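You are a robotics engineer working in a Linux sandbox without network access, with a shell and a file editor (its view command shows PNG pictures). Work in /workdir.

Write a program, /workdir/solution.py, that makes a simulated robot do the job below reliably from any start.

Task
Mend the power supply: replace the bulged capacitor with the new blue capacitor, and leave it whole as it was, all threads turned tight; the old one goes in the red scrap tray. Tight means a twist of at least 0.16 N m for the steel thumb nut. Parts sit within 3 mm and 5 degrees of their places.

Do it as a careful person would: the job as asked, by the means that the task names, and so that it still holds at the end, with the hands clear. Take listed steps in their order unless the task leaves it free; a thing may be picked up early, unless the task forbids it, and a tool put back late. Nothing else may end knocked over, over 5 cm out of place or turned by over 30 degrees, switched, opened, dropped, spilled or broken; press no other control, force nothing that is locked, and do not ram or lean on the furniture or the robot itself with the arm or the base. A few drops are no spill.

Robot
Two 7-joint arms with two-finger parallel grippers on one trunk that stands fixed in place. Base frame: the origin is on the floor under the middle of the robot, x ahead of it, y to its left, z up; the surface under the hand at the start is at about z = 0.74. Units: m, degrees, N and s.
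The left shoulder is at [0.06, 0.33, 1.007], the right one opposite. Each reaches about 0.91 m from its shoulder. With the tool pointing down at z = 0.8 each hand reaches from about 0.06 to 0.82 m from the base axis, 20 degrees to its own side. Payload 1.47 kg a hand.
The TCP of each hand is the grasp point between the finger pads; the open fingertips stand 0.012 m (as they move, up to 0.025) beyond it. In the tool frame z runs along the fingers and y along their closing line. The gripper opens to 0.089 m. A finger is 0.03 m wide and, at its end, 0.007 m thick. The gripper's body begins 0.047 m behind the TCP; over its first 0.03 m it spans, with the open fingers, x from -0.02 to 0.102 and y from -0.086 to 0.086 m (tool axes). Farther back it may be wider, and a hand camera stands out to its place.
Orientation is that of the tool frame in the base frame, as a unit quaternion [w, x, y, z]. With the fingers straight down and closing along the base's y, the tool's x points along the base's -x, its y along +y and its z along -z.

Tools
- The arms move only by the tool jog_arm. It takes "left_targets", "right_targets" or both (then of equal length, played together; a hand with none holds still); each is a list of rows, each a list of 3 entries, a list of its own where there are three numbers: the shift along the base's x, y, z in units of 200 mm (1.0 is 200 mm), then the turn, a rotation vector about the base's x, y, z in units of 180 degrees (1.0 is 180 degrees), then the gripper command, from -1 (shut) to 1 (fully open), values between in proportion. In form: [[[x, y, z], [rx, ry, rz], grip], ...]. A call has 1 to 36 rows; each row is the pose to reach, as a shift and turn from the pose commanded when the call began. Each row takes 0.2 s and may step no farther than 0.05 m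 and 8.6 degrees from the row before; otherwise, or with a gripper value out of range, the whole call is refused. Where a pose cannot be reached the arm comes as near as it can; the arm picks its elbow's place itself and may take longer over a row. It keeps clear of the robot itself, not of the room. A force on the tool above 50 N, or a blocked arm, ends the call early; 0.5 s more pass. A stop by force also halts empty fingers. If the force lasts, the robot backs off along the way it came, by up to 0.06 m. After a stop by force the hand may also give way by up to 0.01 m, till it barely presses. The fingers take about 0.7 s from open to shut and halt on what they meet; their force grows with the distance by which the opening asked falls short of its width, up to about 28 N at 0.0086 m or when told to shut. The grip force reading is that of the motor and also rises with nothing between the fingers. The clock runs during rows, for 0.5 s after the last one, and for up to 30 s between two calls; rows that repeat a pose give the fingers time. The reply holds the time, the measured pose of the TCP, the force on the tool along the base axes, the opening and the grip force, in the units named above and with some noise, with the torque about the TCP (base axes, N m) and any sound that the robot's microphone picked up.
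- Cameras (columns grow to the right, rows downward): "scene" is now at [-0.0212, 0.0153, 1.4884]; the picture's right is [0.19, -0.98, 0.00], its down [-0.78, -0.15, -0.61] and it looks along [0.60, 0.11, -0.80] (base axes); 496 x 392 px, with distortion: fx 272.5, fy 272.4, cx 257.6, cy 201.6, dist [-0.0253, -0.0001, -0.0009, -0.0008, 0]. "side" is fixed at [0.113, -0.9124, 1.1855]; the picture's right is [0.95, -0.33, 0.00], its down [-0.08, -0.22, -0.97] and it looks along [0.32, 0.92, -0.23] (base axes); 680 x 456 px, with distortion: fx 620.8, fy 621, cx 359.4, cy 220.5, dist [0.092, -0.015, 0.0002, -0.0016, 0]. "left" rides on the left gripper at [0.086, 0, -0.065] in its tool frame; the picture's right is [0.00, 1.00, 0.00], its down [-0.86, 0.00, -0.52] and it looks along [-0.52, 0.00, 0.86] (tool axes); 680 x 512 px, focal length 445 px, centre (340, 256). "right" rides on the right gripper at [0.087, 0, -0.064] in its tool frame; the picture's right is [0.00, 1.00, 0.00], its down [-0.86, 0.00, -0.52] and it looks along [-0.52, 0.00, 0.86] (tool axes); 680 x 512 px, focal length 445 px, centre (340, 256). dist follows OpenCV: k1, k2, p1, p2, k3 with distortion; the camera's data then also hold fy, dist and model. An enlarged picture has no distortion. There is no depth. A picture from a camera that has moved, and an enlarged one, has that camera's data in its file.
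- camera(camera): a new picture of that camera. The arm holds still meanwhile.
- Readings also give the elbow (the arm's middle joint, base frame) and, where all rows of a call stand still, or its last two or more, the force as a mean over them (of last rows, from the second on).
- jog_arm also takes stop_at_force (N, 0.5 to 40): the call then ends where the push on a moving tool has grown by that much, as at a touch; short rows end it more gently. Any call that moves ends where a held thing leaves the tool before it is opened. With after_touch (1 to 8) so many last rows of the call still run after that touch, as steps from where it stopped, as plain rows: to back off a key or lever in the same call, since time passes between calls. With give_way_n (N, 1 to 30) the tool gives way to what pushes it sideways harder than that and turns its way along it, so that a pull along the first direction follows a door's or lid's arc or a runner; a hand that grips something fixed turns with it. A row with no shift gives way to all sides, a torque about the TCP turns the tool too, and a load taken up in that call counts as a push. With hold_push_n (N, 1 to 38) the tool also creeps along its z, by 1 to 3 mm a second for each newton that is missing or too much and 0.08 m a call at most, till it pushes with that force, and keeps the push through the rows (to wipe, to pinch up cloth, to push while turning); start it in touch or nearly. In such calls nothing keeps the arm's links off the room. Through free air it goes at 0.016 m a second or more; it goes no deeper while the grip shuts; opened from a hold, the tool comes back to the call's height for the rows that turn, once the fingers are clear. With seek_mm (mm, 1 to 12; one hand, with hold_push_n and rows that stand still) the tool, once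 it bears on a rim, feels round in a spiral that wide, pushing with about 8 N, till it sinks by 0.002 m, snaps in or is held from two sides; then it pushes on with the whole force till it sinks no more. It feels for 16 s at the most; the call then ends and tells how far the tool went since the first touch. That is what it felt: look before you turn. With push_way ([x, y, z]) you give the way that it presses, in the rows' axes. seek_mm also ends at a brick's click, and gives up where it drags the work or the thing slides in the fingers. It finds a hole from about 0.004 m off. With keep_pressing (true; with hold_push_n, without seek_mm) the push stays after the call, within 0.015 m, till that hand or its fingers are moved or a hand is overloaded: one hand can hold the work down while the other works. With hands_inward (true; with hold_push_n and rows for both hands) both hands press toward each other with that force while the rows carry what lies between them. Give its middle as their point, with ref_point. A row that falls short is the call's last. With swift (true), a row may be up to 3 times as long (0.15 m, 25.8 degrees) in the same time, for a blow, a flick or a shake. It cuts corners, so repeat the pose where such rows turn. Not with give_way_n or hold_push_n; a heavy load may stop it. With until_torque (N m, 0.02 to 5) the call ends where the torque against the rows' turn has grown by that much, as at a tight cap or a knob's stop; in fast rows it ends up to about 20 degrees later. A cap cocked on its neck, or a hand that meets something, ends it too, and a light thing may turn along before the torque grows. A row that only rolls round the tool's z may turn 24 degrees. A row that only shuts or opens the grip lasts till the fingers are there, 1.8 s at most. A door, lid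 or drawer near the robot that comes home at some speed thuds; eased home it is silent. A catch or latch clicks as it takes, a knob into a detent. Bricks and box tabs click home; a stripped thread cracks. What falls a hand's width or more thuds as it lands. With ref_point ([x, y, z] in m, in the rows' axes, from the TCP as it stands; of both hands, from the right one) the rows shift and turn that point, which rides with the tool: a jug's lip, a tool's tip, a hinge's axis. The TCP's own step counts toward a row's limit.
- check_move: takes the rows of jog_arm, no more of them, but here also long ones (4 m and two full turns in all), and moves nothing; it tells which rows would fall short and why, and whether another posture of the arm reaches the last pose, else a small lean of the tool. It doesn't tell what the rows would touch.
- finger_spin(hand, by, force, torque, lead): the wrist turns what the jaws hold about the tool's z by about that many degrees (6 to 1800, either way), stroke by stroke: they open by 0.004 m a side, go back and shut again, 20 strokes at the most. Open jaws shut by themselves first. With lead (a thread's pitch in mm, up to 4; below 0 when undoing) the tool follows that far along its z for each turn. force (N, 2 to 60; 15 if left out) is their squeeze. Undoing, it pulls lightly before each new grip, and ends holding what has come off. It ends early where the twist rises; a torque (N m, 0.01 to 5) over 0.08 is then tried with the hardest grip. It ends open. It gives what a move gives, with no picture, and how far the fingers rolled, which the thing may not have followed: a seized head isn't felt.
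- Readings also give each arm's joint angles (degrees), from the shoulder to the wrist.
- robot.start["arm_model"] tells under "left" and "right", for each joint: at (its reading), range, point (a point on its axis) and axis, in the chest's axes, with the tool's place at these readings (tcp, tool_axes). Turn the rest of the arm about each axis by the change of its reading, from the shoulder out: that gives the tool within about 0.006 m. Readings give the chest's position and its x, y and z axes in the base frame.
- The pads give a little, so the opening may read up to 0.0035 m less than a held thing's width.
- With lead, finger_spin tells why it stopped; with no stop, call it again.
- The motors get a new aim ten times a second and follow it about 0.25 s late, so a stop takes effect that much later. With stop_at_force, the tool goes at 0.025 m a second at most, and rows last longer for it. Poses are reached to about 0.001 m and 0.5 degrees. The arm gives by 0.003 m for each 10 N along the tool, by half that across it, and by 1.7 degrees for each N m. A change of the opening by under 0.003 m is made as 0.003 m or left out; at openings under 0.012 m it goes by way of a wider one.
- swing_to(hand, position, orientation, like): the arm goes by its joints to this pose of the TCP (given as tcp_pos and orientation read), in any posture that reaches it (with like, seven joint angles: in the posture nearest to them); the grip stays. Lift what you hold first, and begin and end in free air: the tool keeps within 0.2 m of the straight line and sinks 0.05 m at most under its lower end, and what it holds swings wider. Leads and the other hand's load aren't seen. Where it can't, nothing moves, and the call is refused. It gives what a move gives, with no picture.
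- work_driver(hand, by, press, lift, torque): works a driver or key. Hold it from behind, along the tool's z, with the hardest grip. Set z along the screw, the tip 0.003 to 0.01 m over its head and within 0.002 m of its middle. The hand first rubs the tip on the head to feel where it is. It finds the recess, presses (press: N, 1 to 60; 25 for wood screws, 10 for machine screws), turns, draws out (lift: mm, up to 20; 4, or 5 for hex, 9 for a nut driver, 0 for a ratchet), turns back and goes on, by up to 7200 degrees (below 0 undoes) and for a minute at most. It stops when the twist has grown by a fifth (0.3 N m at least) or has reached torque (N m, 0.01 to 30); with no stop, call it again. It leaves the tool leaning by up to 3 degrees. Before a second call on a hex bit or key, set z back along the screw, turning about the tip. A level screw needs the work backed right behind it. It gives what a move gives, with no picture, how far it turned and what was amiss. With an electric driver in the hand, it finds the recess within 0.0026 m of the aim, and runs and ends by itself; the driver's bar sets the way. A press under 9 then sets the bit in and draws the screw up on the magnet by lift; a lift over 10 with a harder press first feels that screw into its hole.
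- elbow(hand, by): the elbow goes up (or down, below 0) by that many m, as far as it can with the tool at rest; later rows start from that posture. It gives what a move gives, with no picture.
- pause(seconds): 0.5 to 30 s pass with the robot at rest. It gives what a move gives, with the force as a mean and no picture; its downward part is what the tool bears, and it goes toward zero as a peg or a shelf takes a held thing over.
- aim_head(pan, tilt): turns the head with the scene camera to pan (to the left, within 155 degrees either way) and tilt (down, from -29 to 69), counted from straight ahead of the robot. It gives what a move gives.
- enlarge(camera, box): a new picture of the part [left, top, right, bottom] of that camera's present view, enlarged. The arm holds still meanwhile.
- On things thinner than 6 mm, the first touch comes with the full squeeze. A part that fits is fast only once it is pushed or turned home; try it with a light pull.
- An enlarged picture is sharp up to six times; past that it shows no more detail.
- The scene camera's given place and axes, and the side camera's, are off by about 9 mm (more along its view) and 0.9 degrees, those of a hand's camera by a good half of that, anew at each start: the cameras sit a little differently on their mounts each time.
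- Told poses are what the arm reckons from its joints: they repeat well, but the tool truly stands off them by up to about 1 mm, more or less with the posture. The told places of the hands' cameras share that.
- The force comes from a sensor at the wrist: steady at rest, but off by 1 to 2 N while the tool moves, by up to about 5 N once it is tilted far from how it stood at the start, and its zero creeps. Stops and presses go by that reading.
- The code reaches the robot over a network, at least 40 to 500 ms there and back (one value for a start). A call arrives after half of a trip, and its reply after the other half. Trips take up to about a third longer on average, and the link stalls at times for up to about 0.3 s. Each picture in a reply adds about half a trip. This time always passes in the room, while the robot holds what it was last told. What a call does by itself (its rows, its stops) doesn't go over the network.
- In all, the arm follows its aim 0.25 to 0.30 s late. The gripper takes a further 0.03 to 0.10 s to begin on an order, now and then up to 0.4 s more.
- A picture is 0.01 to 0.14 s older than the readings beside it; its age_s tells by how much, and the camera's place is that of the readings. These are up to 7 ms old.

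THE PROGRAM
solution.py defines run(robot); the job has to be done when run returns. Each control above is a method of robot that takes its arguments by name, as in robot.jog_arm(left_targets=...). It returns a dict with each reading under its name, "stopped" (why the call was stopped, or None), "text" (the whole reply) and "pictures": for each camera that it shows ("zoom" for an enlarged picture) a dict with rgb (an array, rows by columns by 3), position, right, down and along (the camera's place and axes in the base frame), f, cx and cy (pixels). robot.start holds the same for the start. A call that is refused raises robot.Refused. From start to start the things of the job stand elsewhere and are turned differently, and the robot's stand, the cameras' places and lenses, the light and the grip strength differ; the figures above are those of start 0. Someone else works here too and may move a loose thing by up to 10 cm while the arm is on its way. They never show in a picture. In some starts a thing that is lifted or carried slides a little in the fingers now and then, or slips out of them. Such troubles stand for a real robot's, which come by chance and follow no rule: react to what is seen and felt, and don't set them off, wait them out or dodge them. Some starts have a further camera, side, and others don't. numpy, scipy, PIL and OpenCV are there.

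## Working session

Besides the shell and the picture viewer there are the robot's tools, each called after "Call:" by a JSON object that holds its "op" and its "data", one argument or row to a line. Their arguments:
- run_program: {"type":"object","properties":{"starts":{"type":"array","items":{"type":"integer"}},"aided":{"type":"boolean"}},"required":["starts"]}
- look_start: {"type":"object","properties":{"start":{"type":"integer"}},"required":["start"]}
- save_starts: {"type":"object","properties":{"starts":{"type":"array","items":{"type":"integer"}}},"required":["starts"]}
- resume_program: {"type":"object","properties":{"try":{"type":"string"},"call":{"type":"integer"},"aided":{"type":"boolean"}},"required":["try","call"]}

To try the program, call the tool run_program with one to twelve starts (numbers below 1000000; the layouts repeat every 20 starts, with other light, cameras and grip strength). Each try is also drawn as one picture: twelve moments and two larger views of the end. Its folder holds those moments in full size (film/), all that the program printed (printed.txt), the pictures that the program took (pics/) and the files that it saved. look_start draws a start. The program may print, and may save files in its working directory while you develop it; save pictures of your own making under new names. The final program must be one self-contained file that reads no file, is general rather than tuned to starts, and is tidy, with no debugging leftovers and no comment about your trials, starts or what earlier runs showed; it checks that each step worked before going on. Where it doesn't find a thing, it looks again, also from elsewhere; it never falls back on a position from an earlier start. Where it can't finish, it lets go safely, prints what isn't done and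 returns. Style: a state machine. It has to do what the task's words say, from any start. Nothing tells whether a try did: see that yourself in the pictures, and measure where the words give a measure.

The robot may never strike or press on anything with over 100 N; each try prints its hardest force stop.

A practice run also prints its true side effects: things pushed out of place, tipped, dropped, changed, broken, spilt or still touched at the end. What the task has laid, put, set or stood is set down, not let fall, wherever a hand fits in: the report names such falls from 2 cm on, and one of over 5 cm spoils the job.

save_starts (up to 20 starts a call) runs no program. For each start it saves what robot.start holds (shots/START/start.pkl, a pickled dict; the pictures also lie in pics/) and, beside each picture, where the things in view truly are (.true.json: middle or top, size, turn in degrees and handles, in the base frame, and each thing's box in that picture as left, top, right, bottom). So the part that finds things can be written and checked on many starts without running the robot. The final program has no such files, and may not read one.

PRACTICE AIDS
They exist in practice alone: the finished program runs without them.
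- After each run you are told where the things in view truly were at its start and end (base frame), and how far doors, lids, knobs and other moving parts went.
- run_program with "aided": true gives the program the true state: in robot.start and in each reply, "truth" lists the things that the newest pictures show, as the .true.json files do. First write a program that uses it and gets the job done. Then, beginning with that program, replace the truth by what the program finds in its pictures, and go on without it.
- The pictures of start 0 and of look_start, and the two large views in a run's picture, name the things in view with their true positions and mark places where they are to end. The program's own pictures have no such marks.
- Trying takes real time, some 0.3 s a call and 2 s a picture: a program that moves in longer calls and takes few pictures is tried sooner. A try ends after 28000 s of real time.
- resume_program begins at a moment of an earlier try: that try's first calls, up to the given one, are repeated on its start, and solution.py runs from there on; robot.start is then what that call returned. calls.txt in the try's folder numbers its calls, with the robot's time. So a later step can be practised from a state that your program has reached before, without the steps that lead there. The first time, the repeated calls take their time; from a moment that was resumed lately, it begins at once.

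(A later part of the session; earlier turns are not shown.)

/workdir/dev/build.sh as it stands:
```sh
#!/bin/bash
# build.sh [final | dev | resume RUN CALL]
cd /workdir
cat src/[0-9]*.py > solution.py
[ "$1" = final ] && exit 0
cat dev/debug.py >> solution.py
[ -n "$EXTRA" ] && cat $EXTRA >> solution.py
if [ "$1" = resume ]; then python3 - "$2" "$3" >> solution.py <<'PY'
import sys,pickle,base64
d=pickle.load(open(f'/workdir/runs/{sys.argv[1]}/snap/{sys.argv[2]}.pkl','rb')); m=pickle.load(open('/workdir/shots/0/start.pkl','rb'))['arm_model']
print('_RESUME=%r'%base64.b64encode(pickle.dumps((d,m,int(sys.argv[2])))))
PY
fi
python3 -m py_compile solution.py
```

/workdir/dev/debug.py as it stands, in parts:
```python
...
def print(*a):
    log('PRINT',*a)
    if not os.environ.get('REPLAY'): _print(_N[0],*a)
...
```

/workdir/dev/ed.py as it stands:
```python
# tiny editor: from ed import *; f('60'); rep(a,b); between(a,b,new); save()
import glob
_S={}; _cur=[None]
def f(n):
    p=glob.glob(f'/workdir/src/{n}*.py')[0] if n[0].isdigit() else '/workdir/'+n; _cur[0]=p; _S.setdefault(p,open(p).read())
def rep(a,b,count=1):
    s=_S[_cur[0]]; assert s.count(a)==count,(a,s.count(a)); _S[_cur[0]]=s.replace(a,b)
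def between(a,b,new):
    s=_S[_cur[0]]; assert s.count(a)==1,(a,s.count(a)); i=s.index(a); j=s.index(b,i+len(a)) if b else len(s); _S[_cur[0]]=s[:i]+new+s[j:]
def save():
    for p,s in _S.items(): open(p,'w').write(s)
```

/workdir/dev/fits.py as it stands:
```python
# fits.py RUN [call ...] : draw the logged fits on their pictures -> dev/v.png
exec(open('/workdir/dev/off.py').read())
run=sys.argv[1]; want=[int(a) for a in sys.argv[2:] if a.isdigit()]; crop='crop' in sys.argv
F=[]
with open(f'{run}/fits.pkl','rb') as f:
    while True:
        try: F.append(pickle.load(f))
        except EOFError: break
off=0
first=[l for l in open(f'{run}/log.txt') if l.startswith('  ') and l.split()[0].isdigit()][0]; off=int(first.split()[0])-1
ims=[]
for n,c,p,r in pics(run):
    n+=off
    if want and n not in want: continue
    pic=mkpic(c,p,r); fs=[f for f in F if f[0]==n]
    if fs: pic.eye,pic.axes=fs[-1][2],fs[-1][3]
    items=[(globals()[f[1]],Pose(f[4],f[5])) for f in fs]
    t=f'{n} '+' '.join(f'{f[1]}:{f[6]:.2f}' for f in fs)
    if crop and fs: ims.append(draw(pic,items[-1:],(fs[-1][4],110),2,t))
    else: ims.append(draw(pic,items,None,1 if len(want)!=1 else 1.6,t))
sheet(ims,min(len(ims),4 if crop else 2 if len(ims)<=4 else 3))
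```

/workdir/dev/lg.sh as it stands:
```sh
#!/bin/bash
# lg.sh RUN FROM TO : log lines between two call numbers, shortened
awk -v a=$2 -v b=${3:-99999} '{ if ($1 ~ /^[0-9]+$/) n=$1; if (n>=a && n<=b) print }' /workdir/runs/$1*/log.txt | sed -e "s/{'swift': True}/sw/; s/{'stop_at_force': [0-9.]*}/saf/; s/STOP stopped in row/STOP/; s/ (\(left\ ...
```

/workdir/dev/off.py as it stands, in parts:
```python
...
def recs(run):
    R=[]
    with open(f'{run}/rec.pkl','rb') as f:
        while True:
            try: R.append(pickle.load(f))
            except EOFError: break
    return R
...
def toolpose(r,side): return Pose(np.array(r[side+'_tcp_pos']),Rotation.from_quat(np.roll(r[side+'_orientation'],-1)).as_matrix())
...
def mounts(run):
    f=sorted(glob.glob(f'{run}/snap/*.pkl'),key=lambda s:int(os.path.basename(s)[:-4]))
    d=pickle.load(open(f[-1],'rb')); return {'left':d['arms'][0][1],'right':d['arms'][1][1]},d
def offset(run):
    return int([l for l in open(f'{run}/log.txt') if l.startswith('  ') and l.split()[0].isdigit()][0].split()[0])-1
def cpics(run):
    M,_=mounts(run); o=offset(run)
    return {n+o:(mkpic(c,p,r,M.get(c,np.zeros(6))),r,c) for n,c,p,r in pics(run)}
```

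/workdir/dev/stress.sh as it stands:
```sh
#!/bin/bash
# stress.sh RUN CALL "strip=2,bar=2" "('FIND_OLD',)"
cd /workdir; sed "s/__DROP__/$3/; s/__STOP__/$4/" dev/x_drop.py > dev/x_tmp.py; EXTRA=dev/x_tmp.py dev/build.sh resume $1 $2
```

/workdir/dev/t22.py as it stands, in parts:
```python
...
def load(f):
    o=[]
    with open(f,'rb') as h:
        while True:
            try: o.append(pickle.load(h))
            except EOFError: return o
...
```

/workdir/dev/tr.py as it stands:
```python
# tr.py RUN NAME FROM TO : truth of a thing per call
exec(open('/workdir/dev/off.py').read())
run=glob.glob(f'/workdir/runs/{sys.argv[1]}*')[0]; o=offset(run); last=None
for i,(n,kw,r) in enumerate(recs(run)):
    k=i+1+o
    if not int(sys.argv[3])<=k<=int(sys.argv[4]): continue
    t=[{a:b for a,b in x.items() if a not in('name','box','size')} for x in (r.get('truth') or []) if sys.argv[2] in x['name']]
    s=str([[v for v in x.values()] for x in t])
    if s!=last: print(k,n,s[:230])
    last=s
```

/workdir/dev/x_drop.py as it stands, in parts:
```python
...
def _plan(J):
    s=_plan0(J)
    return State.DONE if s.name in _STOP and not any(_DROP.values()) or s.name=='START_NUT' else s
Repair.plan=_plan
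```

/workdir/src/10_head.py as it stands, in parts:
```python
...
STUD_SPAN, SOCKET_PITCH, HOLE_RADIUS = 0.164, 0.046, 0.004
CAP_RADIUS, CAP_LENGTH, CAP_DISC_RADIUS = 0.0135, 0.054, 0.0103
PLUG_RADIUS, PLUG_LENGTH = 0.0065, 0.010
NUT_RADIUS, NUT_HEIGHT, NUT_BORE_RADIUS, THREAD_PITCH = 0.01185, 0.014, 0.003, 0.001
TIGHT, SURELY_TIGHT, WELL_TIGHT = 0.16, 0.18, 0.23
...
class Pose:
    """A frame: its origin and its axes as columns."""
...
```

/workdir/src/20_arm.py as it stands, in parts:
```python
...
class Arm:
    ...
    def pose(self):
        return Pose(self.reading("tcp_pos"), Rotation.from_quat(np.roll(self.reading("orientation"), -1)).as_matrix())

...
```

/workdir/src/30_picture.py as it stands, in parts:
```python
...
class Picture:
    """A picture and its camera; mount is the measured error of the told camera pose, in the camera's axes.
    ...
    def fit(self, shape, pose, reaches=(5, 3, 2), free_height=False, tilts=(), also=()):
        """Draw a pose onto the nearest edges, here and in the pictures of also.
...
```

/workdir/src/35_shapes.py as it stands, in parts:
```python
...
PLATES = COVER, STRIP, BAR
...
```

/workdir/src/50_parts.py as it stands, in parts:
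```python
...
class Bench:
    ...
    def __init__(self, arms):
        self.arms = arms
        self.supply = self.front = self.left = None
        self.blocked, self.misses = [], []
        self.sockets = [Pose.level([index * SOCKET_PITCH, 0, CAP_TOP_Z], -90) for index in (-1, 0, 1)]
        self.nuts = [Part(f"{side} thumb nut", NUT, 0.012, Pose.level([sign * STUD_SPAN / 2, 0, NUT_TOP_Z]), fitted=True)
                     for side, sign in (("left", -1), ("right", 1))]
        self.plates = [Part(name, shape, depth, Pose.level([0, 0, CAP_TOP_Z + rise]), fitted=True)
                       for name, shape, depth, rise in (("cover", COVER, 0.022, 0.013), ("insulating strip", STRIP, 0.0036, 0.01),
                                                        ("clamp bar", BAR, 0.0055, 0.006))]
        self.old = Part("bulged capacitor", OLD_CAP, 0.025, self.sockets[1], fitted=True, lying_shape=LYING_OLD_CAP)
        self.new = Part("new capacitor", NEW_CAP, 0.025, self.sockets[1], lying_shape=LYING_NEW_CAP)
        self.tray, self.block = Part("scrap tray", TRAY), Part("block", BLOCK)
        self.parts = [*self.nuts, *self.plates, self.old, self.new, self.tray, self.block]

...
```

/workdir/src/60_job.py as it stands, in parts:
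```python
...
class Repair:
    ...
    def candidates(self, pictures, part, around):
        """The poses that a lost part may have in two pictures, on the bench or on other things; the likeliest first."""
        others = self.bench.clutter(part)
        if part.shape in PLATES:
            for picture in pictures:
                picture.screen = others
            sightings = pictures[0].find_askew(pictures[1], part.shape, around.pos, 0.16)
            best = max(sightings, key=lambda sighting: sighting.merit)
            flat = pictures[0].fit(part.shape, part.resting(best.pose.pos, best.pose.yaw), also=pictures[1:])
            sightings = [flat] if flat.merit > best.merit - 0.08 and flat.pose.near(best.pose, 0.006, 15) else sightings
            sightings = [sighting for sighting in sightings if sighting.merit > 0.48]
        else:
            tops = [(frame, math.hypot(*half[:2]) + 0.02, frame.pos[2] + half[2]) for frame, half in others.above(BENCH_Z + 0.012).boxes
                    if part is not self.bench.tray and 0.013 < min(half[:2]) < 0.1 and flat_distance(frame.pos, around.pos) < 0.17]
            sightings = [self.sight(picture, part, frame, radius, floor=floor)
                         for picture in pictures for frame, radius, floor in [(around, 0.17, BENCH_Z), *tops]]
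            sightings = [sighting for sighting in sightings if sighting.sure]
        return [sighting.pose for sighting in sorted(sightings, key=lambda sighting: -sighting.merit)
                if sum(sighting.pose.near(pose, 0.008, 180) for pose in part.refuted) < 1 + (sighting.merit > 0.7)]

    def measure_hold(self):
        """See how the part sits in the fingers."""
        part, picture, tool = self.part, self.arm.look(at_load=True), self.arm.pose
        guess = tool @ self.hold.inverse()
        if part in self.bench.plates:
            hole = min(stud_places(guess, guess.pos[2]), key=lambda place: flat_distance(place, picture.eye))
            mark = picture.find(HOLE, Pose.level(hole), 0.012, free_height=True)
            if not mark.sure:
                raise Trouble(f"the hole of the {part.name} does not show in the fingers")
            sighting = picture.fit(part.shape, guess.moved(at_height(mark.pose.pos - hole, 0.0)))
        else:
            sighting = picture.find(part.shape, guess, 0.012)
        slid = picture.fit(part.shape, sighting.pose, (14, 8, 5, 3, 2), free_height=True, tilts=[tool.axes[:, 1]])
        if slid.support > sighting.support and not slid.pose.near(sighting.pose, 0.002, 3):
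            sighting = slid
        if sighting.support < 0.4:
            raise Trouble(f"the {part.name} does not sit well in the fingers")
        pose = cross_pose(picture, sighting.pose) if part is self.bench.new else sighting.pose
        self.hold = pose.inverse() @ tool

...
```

```bash
cd /workdir; python3 dev/slides.py 028; grep '^==\|PRINT' runs/028_start2/log.txt | sed 's/== //; s/insulating //; s/thumb //; s/clamp //; s/, t=[0-9]*//; s/(call //; s/)//' | tr '\n' ';' | cut -c1-1800; echo; grep -A1 'camera' runs/028_start2/log.txt | grep ' no ' | cut -c1-170 | head
```

```text
028_start2
  250 SLIP put_on clamp bar  row 4/13
  265 slide put_on clamp bar  [1.2 0.4 2.6] tilt 0->1
  316 slide start_nut right thumb nut  [-2.5 -1.6 -2.2] tilt 20->19
  321 slide start_nut right thumb nut  [2.8 0.7 1.9] tilt 18->18
  328 slide start_nut right thumb nut  [-3.3 -1.1 -0.5] tilt 5->0
lift_off strip 163;park strip 168;PRINT park: ;recover strip 170;search strip 173;fetch strip 179;park strip 185;lift_off bar 190;park bar 197;PRINT park: ;recover bar 199;search bar 202;find_old bulged capacitor 206;unplug bulged capacitor 208;scrap_old bulged capacitor 212;check_tray bulged capacitor 219;fetch new capacitor 221;plug_in new capacitor 226;fetch bar 243;put_on bar 249;PRINT put_on: ;recover bar 251;search bar 254;fetch bar 258;put_on bar 264;fetch strip 274;put_on strip 280;PRINT put_on: ;recover strip 282;search strip 285;fetch cover 287;put_on cover 292;fetch right nut 302;start_nut right nut 308;tighten right nut 329;fetch left nut 389;start_nut left nut 396;tighten left nut 406;inspect  435;check_tray  435;PRINT The supply is mended: left nut 0.26 N m, right thumb nut 0.24 N m;

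     fit NEW_CAP pic229 r=0.01 [0.6557 0.0434 0.8999] d=[-1.5  0.4  0. ] yaw=-135.03 sup=0.49 seen=1.00 tint=1.00 no 0.1s
     fit NUT pic311 r=0.01 [ 0.7169 -0.0177  0.8873] d=[ 0.6 -0.5  0. ] yaw=0.57 sup=0.59 seen=1.00 tint=1.00 no 0.1s
     fit NUT pic323 r=0.01 [ 0.716  -0.0175  0.8878] d=[-0.3 -0.5  0. ] yaw=0.06 sup=0.60 seen=1.00 tint=1.00 no 0.1s
```

```bash
cd /workdir; W=215 dev/lg.sh 028 304 331; python3 dev/tr.py 028 nut 304 331 | cut -c1-150
```

```text
 304 t=821.2 r n=12 d=[ 321.8 232.4 -242.3] r=30.4 sw p=[ 0.6523 -0.2078 0.835 ] y=-175.3 l=[ 1. -13.9] F=[0.0, -0.8, 0.3] Tz=0.03 w=0.0379 g=0.1 J7=-10 
 305 camera 'right'
 fit NUT pic305 r=0.02 [ 0.659 -0.2087 0.754 ] d=[ 1.4 -1.6 0. ] yaw=-75.01 sup=0.87 seen=1.00 tint=1.00 OK 0.0s
 306 t=826.7 r n=11 d=[ 1.3 -1.4 -65.1] r=0.2 saf p=[ 0.6537 -0.2087 0.7703] y=-174.8 l=[ 1.3 -14. ] F=[-0.1, -0.8, -0.2] Tz=0.04 w=0.0379 g=0.1 J7=-14 
 307 t=828.1 r n=1 d=[0. 0. 0.] r=0.0 p=[ 0.6537 -0.2087 0.7704] y=-174.8 l=[ 1.3 -14. ] F=[0.1, -1.0, 0.0] Tz=0.05 w=0.0237 g=28.2 J7=-14 
 308 t=830.0 r n=4 d=[ 0. 0. 30.] r=0.0 p=[ 0.6532 -0.2094 0.7995] y=-174.8 l=[ 1.3 -14. ] F=[-0.2, -0.7, -0.8] Tz=0.03 w=0.0237 g=28.5 J7=-13 
== start_nut right thumb nut (call 308, t=830)
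 309 t=833.8 r n=13 d=[ 61.7 187. 104.5] r=75.6 p=[ 0.7156 -0.0223 0.9036] y=-99.2 l=[14.2 -2.1] F=[-0.2, -0.7, -0.4] Tz=0.0 w=0.0237 g=28.4 J7=-72 
 310 pause {'seconds': 0.5}
 311 camera 'right'
 fit NUT pic311 r=0.01 [ 0.7169 -0.0177 0.8873] d=[ 0.6 -0.5 0. ] yaw=0.57 sup=0.59 seen=1.00 tint=1.00 no 0.1s
 312 t=838.9 r n=8 d=[ -2.5 -8.7 -17.7] r=25.3 saf p=[ 0.7128 -0.031 0.887 ] y=-99.1 l=[38.7 -6.3] F=[0.1, -1.4, 1.0] Tz=0.03 w=0.0237 g=27.9 J7=-99 
 313 t=840.8 r n=11 d=[ -0. 0. -11.1] r=0.0 saf p=[ 0.7128 -0.0315 0.8868] y=-99.2 l=[38.6 -6.3] F=[0.1, -2.1, 0.8] Tz=0.06 w=0.0237 g=28.1 J7=-99 STOP 5
 314 t=858.4 r n=4 d=[0. 0. 0.] r=0.0 {'hold_push_n': 4, 'seek_mm': 3} p=[ 0.7111 -0.0354 0.8839] y=-99.1 l=[39.1 -6.4] F=[0.9, -1.1, 2.9] Tz=0.03 w=0.0232 g=27.8 J7=-101 
 315 t=862.4 r n=15 d=[-10.8 29.6 -0.3] r=110.0 {'hold_push_n': 3} p=[ 0.6991 -0.0075 0.8836] y=150.4 l=[-19.6 -34.7] F=[-1.8, -3.5, 3.6] Tz=-0.01 w=0.0232 g=27.7 J7=45 
 316 t=863.5 r n=1 d=[0. 0. 0.8] r=0.0 p=[ 0.6992 -0.007 0.8837] y=150.5 l=[-19.4 -34.8] F=[0.4, -2.6, 2.3] Tz=0.07 w=0.0232 g=28.3 J7=45 
 317 t=864.7 r n=1 d=[0. 0. 0.4] r=0.0 p=[ 0.6993 -0.0057 0.8839] y=150.5 l=[-19.4 -34.8] F=[-0.8, -2.0, 2.6] Tz=0.06 w=0.0232 g=28.2 J7=45 
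 318 t=865.9 r n=1 d=[0. 0. 0.5] r=0.0 p=[ 0.699 -0.0052 0.8838] y=150.7 l=[-19.2 -34.6] F=[-1.1, -0.6, 1.4] Tz=0.09 w=0.0232 g=28.0 J7=44 
 319 t=867.7 r n=4 d=[0. 0. 2.] r=0.0 p=[ 0.6999 -0.0066 0.886 ] y=150.7 l=[-19.2 -34.6] F=[0.6, -1.4, -0.3] Tz=0.09 w=0.0232 g=27.7 J7=44 
 320 t=870.3 r n=8 d=[0. 0. 8.] r=0.0 saf p=[ 0.7 -0.0064 0.8938] y=150.7 l=[-19.2 -34.6] F=[0.5, -0.8, -0.5] Tz=0.05 w=0.0232 g=27.6 J7=44 
 321 t=875.4 r n=20 d=[ 13.2 -24.6 3.5] r=110.0 p=[ 0.713 -0.031 0.8976] y=-99.7 l=[38.7 -6.6] F=[0.1, -1.2, 0.2] Tz=0.04 w=0.0232 g=28.3 J7=-98 
 322 pause {'seconds': 0.5}
 323 camera 'right'
 fit NUT pic323 r=0.01 [ 0.716 -0.0175 0.8878] d=[-0.3 -0.5 0. ] yaw=0.06 sup=0.60 seen=1.00 tint=1.00 no 0.1s
 324 t=879.8 r n=6 d=[ 1.8 7.1 -2. ] r=12.9 saf p=[ 0.715 -0.0236 0.8951] y=-99.2 l=[26.1 -4.5] F=[0.1, -0.9, 0.0] Tz=0.03 w=0.0232 g=27.9 J7=-87 
 325 t=883.0 r n=11 d=[ -0.1 -0. -10.9] r=0.1 saf p=[ 0.7148 -0.0237 0.8878] y=-99.3 l=[26.1 -3.9] F=[0.3, -1.3, 0.7] Tz=0.05 w=0.0232 g=28.1 J7=-87 STOP 11
 326 t=887.0 r n=15 d=[-4.7 10.4 -0.3] r=110.0 {'hold_push_n': 3} p=[ 0.7086 -0.0135 0.8858] y=150.5 l=[-13.1 -23.1] F=[-2.5, -2.6, 2.9] Tz=0.03 w=0.0232 g=28.0 J7=40 
 327 t=888.2 r n=1 d=[0. 0. 0.9] r=0.0 p=[ 0.7086 -0.0135 0.8858] y=150.5 l=[-13.1 -23.1] F=[-2.8, -3.1, 2.1] Tz=0.06 w=0.0232 g=27.9 J7=40 
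 328 t=889.4 r n=1 d=[0. 0. 0.6] r=0.0 p=[ 0.7086 -0.0135 0.8858] y=150.5 l=[-13.1 -23.1] F=[-2.1, -2.7, 0.7] Tz=0.03 w=0.0232 g=27.9 J7=40 
 329 t=891.1 r n=4 d=[0. 0. 2.] r=0.0 p=[ 0.7087 -0.0135 0.8858] y=150.5 l=[-13.1 -23.1] F=[-2.0, -2.8, -2.3] Tz=0.01 w=0.0232 g=28.2 J7=40 
== tighten right thumb nut (call 329, t=891)
 330 t=894.0 r n=8 d=[ 6.5 -8.7 -2.6] r=110.5 sw p=[ 0.7163 -0.0217 0.8863] y=-99.2 l=[13.5 -2.4] F=[0.1, -0.3, 0.2] Tz=0.01 w=0.0356 g=0.0 J7=-77 
 331 t=898.5 r n=15 d=[-4.5 6.9 -0.3] r=110.0 {'until_torque': 0.1} p=[ 0.7122 -0.0156 0.886 ] y=150.7 l=[ -6.5 -12.1] F=[-2.0, -3.9, 0.3] Tz=0.03 w=0.0239 g=27.6 J7=40 
304 jog_arm [[[0.471, 0.12, 0.747], -19.0, 0, [0.74, 0.754]], [[0.659, -0.207, 0.747], 24.0, 0, [0.74, 0.754]]]
308 jog_arm [[[0.471, 0.12, 0.747], -19.0, 0, [0.74, 0.754]], [[0.658, -0.208, 0.776], 24.0, 0, [0.769, 0.783]]]
309 jog_arm [[[0.471, 0.12, 0.747], -19.0, 0, [0.74, 0.754]], [[0.716, -0.016, 0.881], 100.0, 0, [0.874, 0.888]]]
312 jog_arm [[[0.471, 0.12, 0.747], -19.0, 0, [0.74, 0.754]], [[0.715, -0.015, 0.868], 101.0, 25, [0.855, 0.881]]]
313 jog_arm [[[0.471, 0.12, 0.747], -19.0, 0, [0.74, 0.754]], [[0.715, -0.016, 0.868], 101.0, 25, [0.855, 0.881]]]
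314 jog_arm [[[0.471, 0.12, 0.747], -19.0, 0, [0.74, 0.754]], [[0.713, -0.02, 0.865], 99.0, 20, [0.854, 0.877]]]
315 jog_arm [[[0.471, 0.12, 0.747], -19.0, 0, [0.74, 0.754]], [[0.711, -0.012, 0.865], -12.0, 19, [0.853, 0.876]]]
316 jog_arm [[[0.471, 0.12, 0.747], -19.0, 0, [0.74, 0.754]], [[0.711, -0.011, 0.865], -11.0, 19, [0.854, 0.876]]]
317 jog_arm [[[0.471, 0.12, 0.747], -19.0, 0, [0.74, 0.754]], [[0.711, -0.01, 0.865], -11.0, 18, [0.854, 0.876]]]
319 jog_arm [[[0.471, 0.12, 0.747], -19.0, 0, [0.74, 0.754]], [[0.711, -0.011, 0.867], -11.0, 18, [0.856, 0.879]]]
320 jog_arm [[[0.471, 0.12, 0.747], -19.0, 0, [0.74, 0.754]], [[0.711, -0.011, 0.875], -11.0, 18, [0.864, 0.886]]]
321 jog_arm [[[0.471, 0.12, 0.747], -19.0, 0, [0.74, 0.754]], [[0.715, -0.016, 0.879], 98.0, 18, [0.868, 0.891]]]
322 pause [[[0.471, 0.12, 0.747], -19.0, 0, [0.74, 0.754]], [[0.715, -0.016, 0.879], 98.0, 18, [0.868, 0.89]]]
324 jog_arm [[[0.471, 0.12, 0.747], -19.0, 0, [0.74, 0.754]], [[0.716, -0.013, 0.874], 98.0, 5, [0.866, 0.883]]]
325 jog_arm [[[0.471, 0.12, 0.747], -19.0, 0, [0.74, 0.754]], [[0.716, -0.013, 0.867], 98.0, 5, [0.859, 0.875]]]
326 jog_arm [[[0.471, 0.12, 0.747], -19.0, 0, [0.74, 0.754]], [[0.716, -0.016, 0.864], -14.0, 0, [0.857, 0.871]]]
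331 jog_arm [[[0.471, 0.12, 0.747], -19.0, 0, [0.74, 0.754]], [[0.716, -0.016, 0.864], -125.0, 0, [0.857, 0.871]]]
```

```bash
cd /workdir/dev; cat > t24.py <<'E'
from t22 import *
S={k:v for k,v in globals().items() if isinstance(v,Shape)}
for run in sorted(glob.glob('/workdir/runs/02[128]_*')):
    P=cpics(run); R=recs(run); o=offset(run); out=[]
    for n,name,eye,axes,pos,ax,merit,seen in load(run+'/fits.pkl'):
        if name not in('NUT','NEW_CAP') or n-o<2 or R[n-o-2][0]!='pause': continue
        pic,r,c=P[n]; pic=Picture(pic.data,mounts(run)[0][c]); T=toolpose(r,c)
        b=pic.fit(S[name],Pose(pos,ax)); s=pic.fit(S[name],b.pose,(8,5,3,2),free_height=True)
        t=min(tr(r,'nut' if name=='NUT' else 'blue'),key=lambda x:np.linalg.norm(x['centre']-pos)); top=t['centre'][2]+(.007 if name=='NUT' else .027)
        out.append(f"{name[:3]} {b.support:.2f}>{s.support:.2f} dz {(s.pose.pos-b.pose.pos)[2]*1000:+.1f} true {(top-b.pose.pos[2])*1000:+.1f}")
    print(run[-10:],' | '.join(out))
E
python3 t24.py
```

```text
021_start0 NEW 0.74>0.84 dz +0.5 true +0.0 | NUT 0.70>0.75 dz -0.6 true +0.6 | NUT 0.57>0.60 dz -0.7 true -0.1
021_start2 NEW 0.63>0.79 dz +0.9 true -0.2
021_start3 NEW 0.67>0.69 dz +0.7 true -0.1 | NUT 0.71>0.75 dz -0.7 true -0.5 | NUT 0.60>0.64 dz -1.0 true -0.3
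021_start4 NEW 0.76>0.75 dz +0.7 true +0.2 | NUT 0.72>0.76 dz -0.9 true +0.3 | NUT 0.66>0.71 dz -0.8 true -0.6
021_start5 NEW 0.62>0.74 dz +1.4 true -0.0 | NUT 0.65>0.66 dz -0.9 true -0.5 | NUT 0.60>0.71 dz -1.9 true -1.2
021_start6 
021_start7 NEW 0.49>0.71 dz +1.7 true -0.0 | NUT 0.64>0.69 dz -1.1 true +0.1 | NUT 0.71>0.71 dz +0.0 true -0.3
021_start9 
022_start0 NEW 0.80>0.79 dz -0.0 true -0.6 | NUT 0.58>0.72 dz -1.5 true -0.3 | NUT 0.60>0.62 dz -1.2 true +0.1
022_start2 NEW 0.57>0.67 dz +1.0 true -0.1
028_start2 NEW 0.47>0.62 dz +1.0 true +0.1 | NUT 0.59>0.68 dz -1.4 true +0.7 | NUT 0.60>0.61 dz +0.3 true -1.8 | NUT 0.75>0.77 dz -0.4 true -0.2
```

```bash
cd /workdir; PYTHONPATH=dev python3 - <<'E'
from ed import *
f('10')
rep("0.0135, 0.054, 0.0103","0.0135, 0.054, 0.0104")
rep("0.01185, 0.014","0.01176, 0.014")
f('60')
rep('''        slid = picture.fit(part.shape, sighting.pose, (14, 8, 5, 3, 2), free_height=True, tilts=[tool.axes[:, 1]])
''','''        tilts = [tool.axes[:, 1]] * (part.shape in PLATES)
        slid = picture.fit(part.shape, sighting.pose, (14, 8, 5, 3, 2), free_height=True, tilts=tilts)
''')
rep("if part in self.bench.plates:\n            hole","if part.shape in PLATES:\n            hole")
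save()
E
dev/stress.sh 022_start0 105 "strip=4,bar=4" "('FIND_OLD',)"; sed -i "s/return State.DONE if s.name in _STOP and not any(_DROP.values()) or s.name=='START_NUT' else s/return State.DONE if s.name in _STOP and not any(_DROP.values()) or J.bench.plates[0].fitted and J.bench.new.fitted and 'NUTS' not in _STOP else s/" dev/x_drop.py;  dev/stress.sh 022_start0 105 "strip=4,bar=4" "('FIND_OLD',)"
```

```text
(no output)
```

Call:
{"op": "resume_program", "data": {
  "try": "022_start0",
  "call": 105,
  "aided": true
}}

```text
start 0: the program ran to its end; ended at 703 s after 209 calls; force stops 5, the hardest at 50 N; side effects: none; picture: runs/029_start0/film.png
truly, at the start (base frame, m): green capacitor cover middle [0.545, 0.165, 0.821], turned -90.0 degrees; blue capacitor middle [0.457, 0.005, 0.753], turned -39.0 degrees; steel thumb nut middle [0.545, 0.247, 0.858], turned -90.0 degrees; steel thumb nut middle [0.545, 0.083, 0.858], turned -90.0 degrees; red scrap tray top [0.424, 0.287, 0.744], turned -81.0 degrees; small plywood block middle [0.55, -0.04, 0.749], turned -90.0 degrees; red scrap tray middle [0.424, 0.287, 0.754], turned -81.0 degrees; power supply chassis middle [0.59, 0.165, 0.8], turned -90.0 degrees
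truly, at the end (base frame, m): aluminium clamp bar middle [0.381, -0.088, 0.743], turned 176.0 degrees; red insulating strip middle [0.472, 0.075, 0.742], turned -87.0 degrees; green capacitor cover middle [0.355, 0.079, 0.77], turned -95.0 degrees; blue capacitor middle [0.545, 0.211, 0.811], turned -90.0 degrees; blue capacitor middle [0.545, 0.165, 0.81], turned -90.0 degrees; blue capacitor middle [0.545, 0.119, 0.811], turned -90.0 degrees; steel thumb nut middle [0.355, -0.188, 0.747], turned -19.0 degrees; steel thumb nut middle [0.629, -0.015, 0.747], turned -106.0 degrees; bulged capacitor middle [0.422, 0.288, 0.771], turned -80.0 degrees; red scrap tray top [0.423, 0.288, 0.744], turned -82.0 degrees; red scrap tray middle [0.423, 0.288, 0.754], turned -82.0 degrees
112 DROP insulating strip (array([ 0.09 , -0.072,  0.742]), 3, 180)
112 park: 
130 DROP clamp bar (array([-0.005, -0.08 ,  0.762]), -5, 9)
130 park: 
141 fetch: the fingers did not get down round the clamp bar
147 fetch: the fingers did not get down round the clamp bar
153 fetch: the fingers did not get down round the clamp bar
159 fetch: the fingers did not get down round the clamp bar
165 fetch: the fingers did not get down round the clamp bar
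196 fetch: the cross on the capacitor does not show
200 fetch: the cross on the capacitor does not show
230 DROP clamp bar (array([ 0.09 , -0.069,  0.747]), -173, 0)
230 put_on: 
251 fetch: the fingers did not get down round the clamp bar
277 DROP clamp bar (array([ 0.028, -0.109,  0.759]), -179, 172)
277 put_on: 
293 park: the left arm fell short of its goal
295 park: the left arm fell short of its goal
297 park: the left arm fell short of its goal
299 park: the left arm was stopped: stopped in row 1 (left hand): the force on the tool passed its limit at 50 N (the readings are from after the stop); the commanded pose is now the measured one
301 park: the left arm was stopped: stopped in row 1 (left hand): the force on the tool passed its limit at 50 N (the readings are from after the stop); the commanded pose is now the measured one
303 park: the left arm was stopped: stopped in row 1 (left hand): the force on the tool passed its limit at 50 N (the readings are from after the stop); the commanded pose is now the measured one
305 park: the left arm was stopped: stopped in row 1 (left hand): the force on the tool passed its limit at 50 N (the readings are from after the stop); the commanded pose is now the measured one
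307 park: the left arm was stopped: stopped in row 1 (left hand): the force on the tool passed its limit at 50 N (the readings are from after the stop); the commanded pose is now the measured one
314 Not done: the cover is not in its place; the insulating strip is not in its place; the clamp bar is not in its place; the left thumb nut is not in its place; the right thumb nut is not in its place; the left thumb nut is not known to be tight; the right thumb nut is not known to be tight
```

```bash
cd /workdir; W=200 dev/lg.sh 029 134 147; echo; W=200 dev/lg.sh 029 284 299;  python3 dev/tr.py 029 "clamp bar" 128 314 | cut -c1-100; python3 dev/tr.py 029 "cover" 128 314 | grep -v '\[\]' | cut -c1-100 | uniq -f2; python3 dev/fits.py runs/029_start0 139 145 196 288
```

```text
 134 t=361.6 l n=2 d=[ 3.1 -13.5 49.4] r=2.0 sw p=[0.438 0.1541 1.0101] y=99.2 l=[ 0. -0.] F=[-0.2, 0.5, -0.4] Tz=-0.01 w=0.0888 g=0.1 J7=-70 
 135 camera 'left'
 136 t=363.6 l n=6 d=[29.7 41.2 -0. ] r=90.0 sw p=[0.4672 0.195 1.0101] y=-170.5 l=[-0.1 0.2] F=[-0.3, 0.2, -0.1] Tz=-0.01 w=0.0888 g=0.0 J7=8 
 137 camera 'left'
== fetch clamp bar (call 137, t=364)
 138 t=373.3 l n=6 d=[ 2.9 23.3 -157.1] r=75.6 sw p=[0.4704 0.2182 0.853 ] y=-94.9 l=[ 0.3 -0. ] F=[-0.5, -0.1, 0.0] Tz=-0.01 w=0.0419 g=0.0 J7=65 
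 139 camera 'left'
 fit BAR pic139 r=0.01 [0.4668 0.1684 0.7634] d=[ 0.3 -0.3 0. ] yaw=85.03 sup=0.52 seen=1.00 tint=1.00 no 0.1s
 fit TRAY pic139 r=0.01 [0.4241 0.2874 0.768 ] d=[ 1.3 -0.5 0. ] yaw=-81.83 sup=0.67 seen=0.50 tint=0.80 OK 0.2s
 140 t=377.1 l n=18 d=[ 0.2 -0.2 -74. ] r=0.1 saf p=[0.4705 0.2172 0.8059] y=-94.9 l=[ 0.2 -0.3] F=[-0.8, -0.1, 0.2] Tz=-0.01 w=0.0419 g=0.1 J7=62 STOP 4
 141 t=378.3 l n=16 d=[ 0.1 0.9 -27. ] r=0.3 saf p=[0.4712 0.2191 0.806 ] y=-94.9 l=[-0.4 0.3] F=[-0.8, -0.1, 0.3] Tz=0.0 w=0.0419 g=0.1 J7=62 STOP 2
PRINT fetch: the fingers did not get down round the clamp bar
== recover clamp bar (call 141, t=378)
 142 t=379.4 l n=1 d=[0. 0. 0.] r=0.0 p=[0.4705 0.2188 0.8055] y=-94.9 l=[-0.3 0.3] F=[-2.2, -0.4, -1.7] Tz=0.01 w=0.0536 g=0.1 J7=62 
 143 t=380.6 l n=3 d=[ 0. 0. 40.] r=0.0 p=[0.4706 0.2184 0.8462] y=-95.1 l=[-0.4 0.1] F=[-0.6, 0.0, -0.4] Tz=0.0 w=0.0541 g=0.0 J7=65 
== fetch clamp bar (call 143, t=381)
 144 t=382.2 l n=1 d=[0.7 9.3 8.3] r=0.4 sw p=[0.4712 0.2281 0.8539] y=-94.9 l=[0.2 0.3] F=[-0.5, 0.0, -0.6] Tz=-0.02 w=0.0432 g=0.0 J7=64 
 145 camera 'left'
 fit BAR pic145 r=0.01 [0.4667 0.1683 0.7634] d=[-0.1 -0.1 0. ] yaw=85.03 sup=0.56 seen=1.00 tint=1.00 OK 0.1s
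 fit TRAY pic145 r=0.01 [0.4241 0.2872 0.768 ] d=[ 1.4 -0.7 0. ] yaw=-81.89 sup=0.59 seen=0.50 tint=0.89 OK 0.2s
 146 t=386.0 l n=18 d=[ -0. -0.2 -73.8] r=0.1 saf p=[0.4712 0.2286 0.8057] y=-94.9 l=[ 0.3 -0.3] F=[-1.2, 0.2, 1.3] Tz=0.01 w=0.0432 g=0.2 J7=61 STOP 4
 147 t=387.2 l n=16 d=[ 0.1 -0.8 -25.2] r=0.5 saf p=[0.472 0.2271 0.8058] y=-94.9 l=[0.1 0.2] F=[-0.7, -0.1, 0.2] Tz=-0.02 w=0.0432 g=0.1 J7=62 STOP 2
PRINT fetch: the fingers did not get down round the clamp bar
== recover clamp bar (call 147, t=387)

 284 camera 'left'
 285 t=636.0 l n=6 d=[38.4 33.4 -0. ] r=90.0 sw p=[0.5809 0.1615 1.0102] y=176.1 l=[-0.2 -0.1] F=[-0.3, -0.3, -0.5] Tz=0.0 w=0.0888 g=0.0 J7=16 
 286 camera 'left'
== fetch clamp bar (call 286, t=636)
 287 t=644.8 l n=6 d=[-145.7 54.2 -155.8] r=85.3 sw p=[0.4354 0.216 0.8546] y=90.8 l=[ 0. -0.2] F=[0.0, 0.2, -0.8] Tz=0.01 w=0.0429 g=0.0 J7=-73 
 288 camera 'left'
 fit BAR pic288 r=0.01 [0.4383 0.1363 0.7628] d=[0.9 0.2 0. ] yaw=-89.13 sup=0.54 seen=0.37 tint=1.00 no 0.1s
 289 t=649.6 l n=18 d=[ 0.9 0.1 -74.1] r=0.1 saf p=[0.4371 0.2159 0.7915] y=90.8 l=[0.1 0.1] F=[-0.4, 0.2, 0.0] Tz=0.0 w=0.0429 g=0.1 J7=-71 STOP 10
 290 t=650.5 l n=1 d=[0. 0. 1.6] r=0.0 p=[0.4366 0.2158 0.7933] y=90.8 l=[0.1 0.1] F=[-0.2, 0.3, -0.5] Tz=0.0 w=0.0429 g=0.1 J7=-71 
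 291 t=651.7 l n=1 d=[0. 0. 0.] r=0.0 p=[0.4368 0.216 0.7933] y=90.8 l=[0.1 0.1] F=[-0.1, 0.2, -0.4] Tz=0.0 w=0.028 g=27.8 J7=-71 
 292 t=653.1 l n=4 d=[ 0. 0. 30.] r=0.0 p=[0.436 0.216 0.8228] y=90.8 l=[0.2 0.1] F=[0.1, 0.2, -1.2] Tz=-0.01 w=0.028 g=27.4 J7=-72 
== park clamp bar (call 292, t=653)
 293 t=657.8 l n=13 d=[-104.5 -249.3 -11.8] r=59.4 p=[ 0.334 -0.0368 0.8261] y=149.6 l=[-3.2 -6.9] F=[-3.3, 5.0, 28.0] Tz=0.06 w=0.028 g=28.2 J7=36 
PRINT park: the left arm fell short of its goal
== recover clamp bar (call 293, t=658)
 294 t=660.5 l n=9 d=[ 0. 0. 20.] r=0.0 saf p=[ 0.3319 -0.0329 0.8311] y=149.4 l=[-3.7 -6.2] F=[-0.2, 0.2, -1.3] Tz=-0.01 w=0.028 g=27.8 J7=33 
== park clamp bar (call 294, t=660)
 295 t=662.7 l n=1 d=[ 0.1 -0.5 -19.8] r=0.4 p=[ 0.3342 -0.0361 0.8262] y=150.0 l=[-2.9 -6.7] F=[-4.5, 6.5, 28.1] Tz=0.06 w=0.028 g=27.6 J7=37 
PRINT park: the left arm fell short of its goal
== recover clamp bar (call 295, t=663)
 296 t=665.4 l n=9 d=[ 0. 0. 20.] r=0.0 saf p=[ 0.3324 -0.0338 0.8317] y=150.0 l=[-3.6 -6.2] F=[0.1, -0.2, -1.4] Tz=0.0 w=0.028 g=27.6 J7=34 
== park clamp bar (call 296, t=665)
 297 t=667.5 l n=1 d=[ -0.4 0.4 -20.4] r=0.2 p=[ 0.3342 -0.0366 0.826 ] y=150.1 l=[-3.1 -6.8] F=[-3.5, 5.3, 28.0] Tz=0.05 w=0.028 g=27.6 J7=37 
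PRINT park: the left arm fell short of its goal
== recover clamp bar (call 297, t=668)
 298 t=670.3 l n=9 d=[ 0. 0. 20.] r=0.0 saf p=[ 0.3324 -0.0328 0.831 ] y=150.0 l=[-3.6 -6.2] F=[-0.3, 0.1, -1.4] Tz=0.0 w=0.028 g=27.9 J7=34 
== park clamp bar (call 298, t=670)
 299 t=672.4 l n=1 d=[ -0.4 -0.6 -19.7] r=0.2 p=[ 0.3319 -0.0337 0.8267] y=150.1 l=[-3.3 -6.1] F=[-0.9, 1.2, 1.2] Tz=0.0 w=0.028 g=27.9 J7=35 STOP 1
PRINT park: the left arm was stopped: stopped in row 1
== recover clamp bar (call 299, t=672)
128 jog_arm [[[0.547, 0.165, 0.872], -90.0, 1, [0.868, 0.875]]]
129 jog_arm [[[0.466, 0.17, 0.762], -95.0, 9, [0.744, 0.779]]]
173 jog_arm [[[0.465, 0.17, 0.762], -95.0, 9, [0.744, 0.779]]]
174 jog_arm [[[0.465, 0.17, 0.792], -95.0, 9, [0.775, 0.81]]]
175 jog_arm [[[0.429, -0.089, 0.789], 151.0, 2, [0.785, 0.793]]]
176 jog_arm [[[0.43, -0.089, 0.746], 150.0, 2, [0.743, 0.75]]]
177 jog_arm [[[0.43, -0.089, 0.743], 150.0, 0, [0.74, 0.746]]]
227 jog_arm [[[0.43, -0.088, 0.743], 150.0, 0, [0.74, 0.746]]]
228 jog_arm [[[0.43, -0.088, 0.772], 150.0, 0, [0.768, 0.776]]]
229 jog_arm [[[0.476, 0.075, 0.747], 97.0, 0, [0.744, 0.75]]]
263 jog_arm [[[0.476, 0.073, 0.762], 97.0, 10, [0.744, 0.78]]]
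264 jog_arm [[[0.436, -0.09, 0.767], 149.0, 15, [0.74, 0.793]]]
265 jog_arm [[[0.433, -0.089, 0.743], 149.0, 0, [0.74, 0.746]]]
275 jog_arm [[[0.433, -0.089, 0.773], 149.0, 0, [0.77, 0.776]]]
276 jog_arm [[[0.437, 0.137, 0.759], 91.0, 172, [0.744, 0.775]]]
291 jog_arm [[[0.438, 0.137, 0.759], 91.0, 172, [0.744, 0.775]]]
292 jog_arm [[[0.437, 0.137, 0.789], 91.0, 172, [0.773, 0.805]]]
293 jog_arm [[[0.406, -0.079, 0.803], 149.0, 179, [0.8, 0.807]]]
294 jog_arm [[[0.403, -0.075, 0.808], 149.0, 180, [0.804, 0.811]]]
295 jog_arm [[[0.406, -0.077, 0.803], 150.0, 179, [0.799, 0.807]]]
296 jog_arm [[[0.404, -0.075, 0.808], 150.0, 179, [0.804, 0.812]]]
297 jog_arm [[[0.406, -0.078, 0.803], 150.0, 179, [0.799, 0.807]]]
298 jog_arm [[[0.404, -0.074, 0.807], 150.0, 179, [0.804, 0.811]]]
299 jog_arm [[[0.404, -0.075, 0.803], 150.0, 179, [0.799, 0.807]]]
300 jog_arm [[[0.404, -0.075, 0.823], 150.0, 179, [0.819, 0.827]]]
301 jog_arm [[[0.403, -0.075, 0.803], 150.0, 179, [0.798, 0.807]]]
302 jog_arm [[[0.403, -0.075, 0.823], 150.0, 179, [0.819, 0.828]]]
303 jog_arm [[[0.404, -0.075, 0.802], 150.0, 179, [0.797, 0.807]]]
304 jog_arm [[[0.404, -0.075, 0.822], 150.0, 179, [0.816, 0.827]]]
305 jog_arm [[[0.404, -0.074, 0.802], 150.0, 179, [0.797, 0.807]]]
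306 jog_arm [[[0.404, -0.074, 0.822], 150.0, 179, [0.817, 0.827]]]
307 jog_arm [[[0.404, -0.074, 0.802], 150.0, 179, [0.797, 0.807]]]
308 jog_arm [[[0.405, -0.075, 0.802], 150.0, 179, [0.797, 0.807]]]
309 jog_arm [[[0.403, -0.073, 0.802], 150.0, 179, [0.797, 0.807]]]
310 jog_arm [[[0.381, -0.088, 0.743], 176.0, 180, [0.74, 0.746]]]
128 jog_arm [[[0.417, 0.087, 0.77], -90.0, 0, [0.74, 0.8]]]
129 jog_arm [[[0.416, 0.086, 0.77], -90.0, 0, [0.74, 0.8]]]
173 jog_arm [[[0.415, 0.086, 0.77], -90.0, 0, [0.74, 0.8]]]
252 jog_arm [[[0.414, 0.086, 0.77], -90.0, 0, [0.74, 0.8]]]
264 jog_arm [[[0.353, 0.074, 0.77], -95.0, 0, [0.74, 0.8]]]
293 jog_arm [[[0.355, 0.071, 0.77], -94.0, 0, [0.74, 0.8]]]
294 jog_arm [[[0.354, 0.073, 0.77], -95.0, 0, [0.74, 0.8]]]
295 jog_arm [[[0.355, 0.071, 0.77], -94.0, 0, [0.74, 0.8]]]
296 jog_arm [[[0.355, 0.071, 0.77], -95.0, 0, [0.74, 0.8]]]
297 jog_arm [[[0.356, 0.07, 0.77], -94.0, 0, [0.74, 0.8]]]
298 jog_arm [[[0.355, 0.071, 0.77], -95.0, 0, [0.74, 0.8]]]
299 jog_arm [[[0.355, 0.072, 0.77], -95.0, 0, [0.74, 0.8]]]
301 jog_arm [[[0.355, 0.073, 0.77], -95.0, 0, [0.74, 0.8]]]
303 jog_arm [[[0.355, 0.076, 0.77], -95.0, 0, [0.74, 0.8]]]
305 jog_arm [[[0.355, 0.078, 0.77], -95.0, 0, [0.74, 0.8]]]
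307 jog_arm [[[0.355, 0.08, 0.77], -96.0, 0, [0.74, 0.8]]]
308 jog_arm [[[0.355, 0.078, 0.77], -95.0, 0, [0.74, 0.8]]]
309 jog_arm [[[0.355, 0.079, 0.77], -95.0, 0, [0.74, 0.8]]]
```

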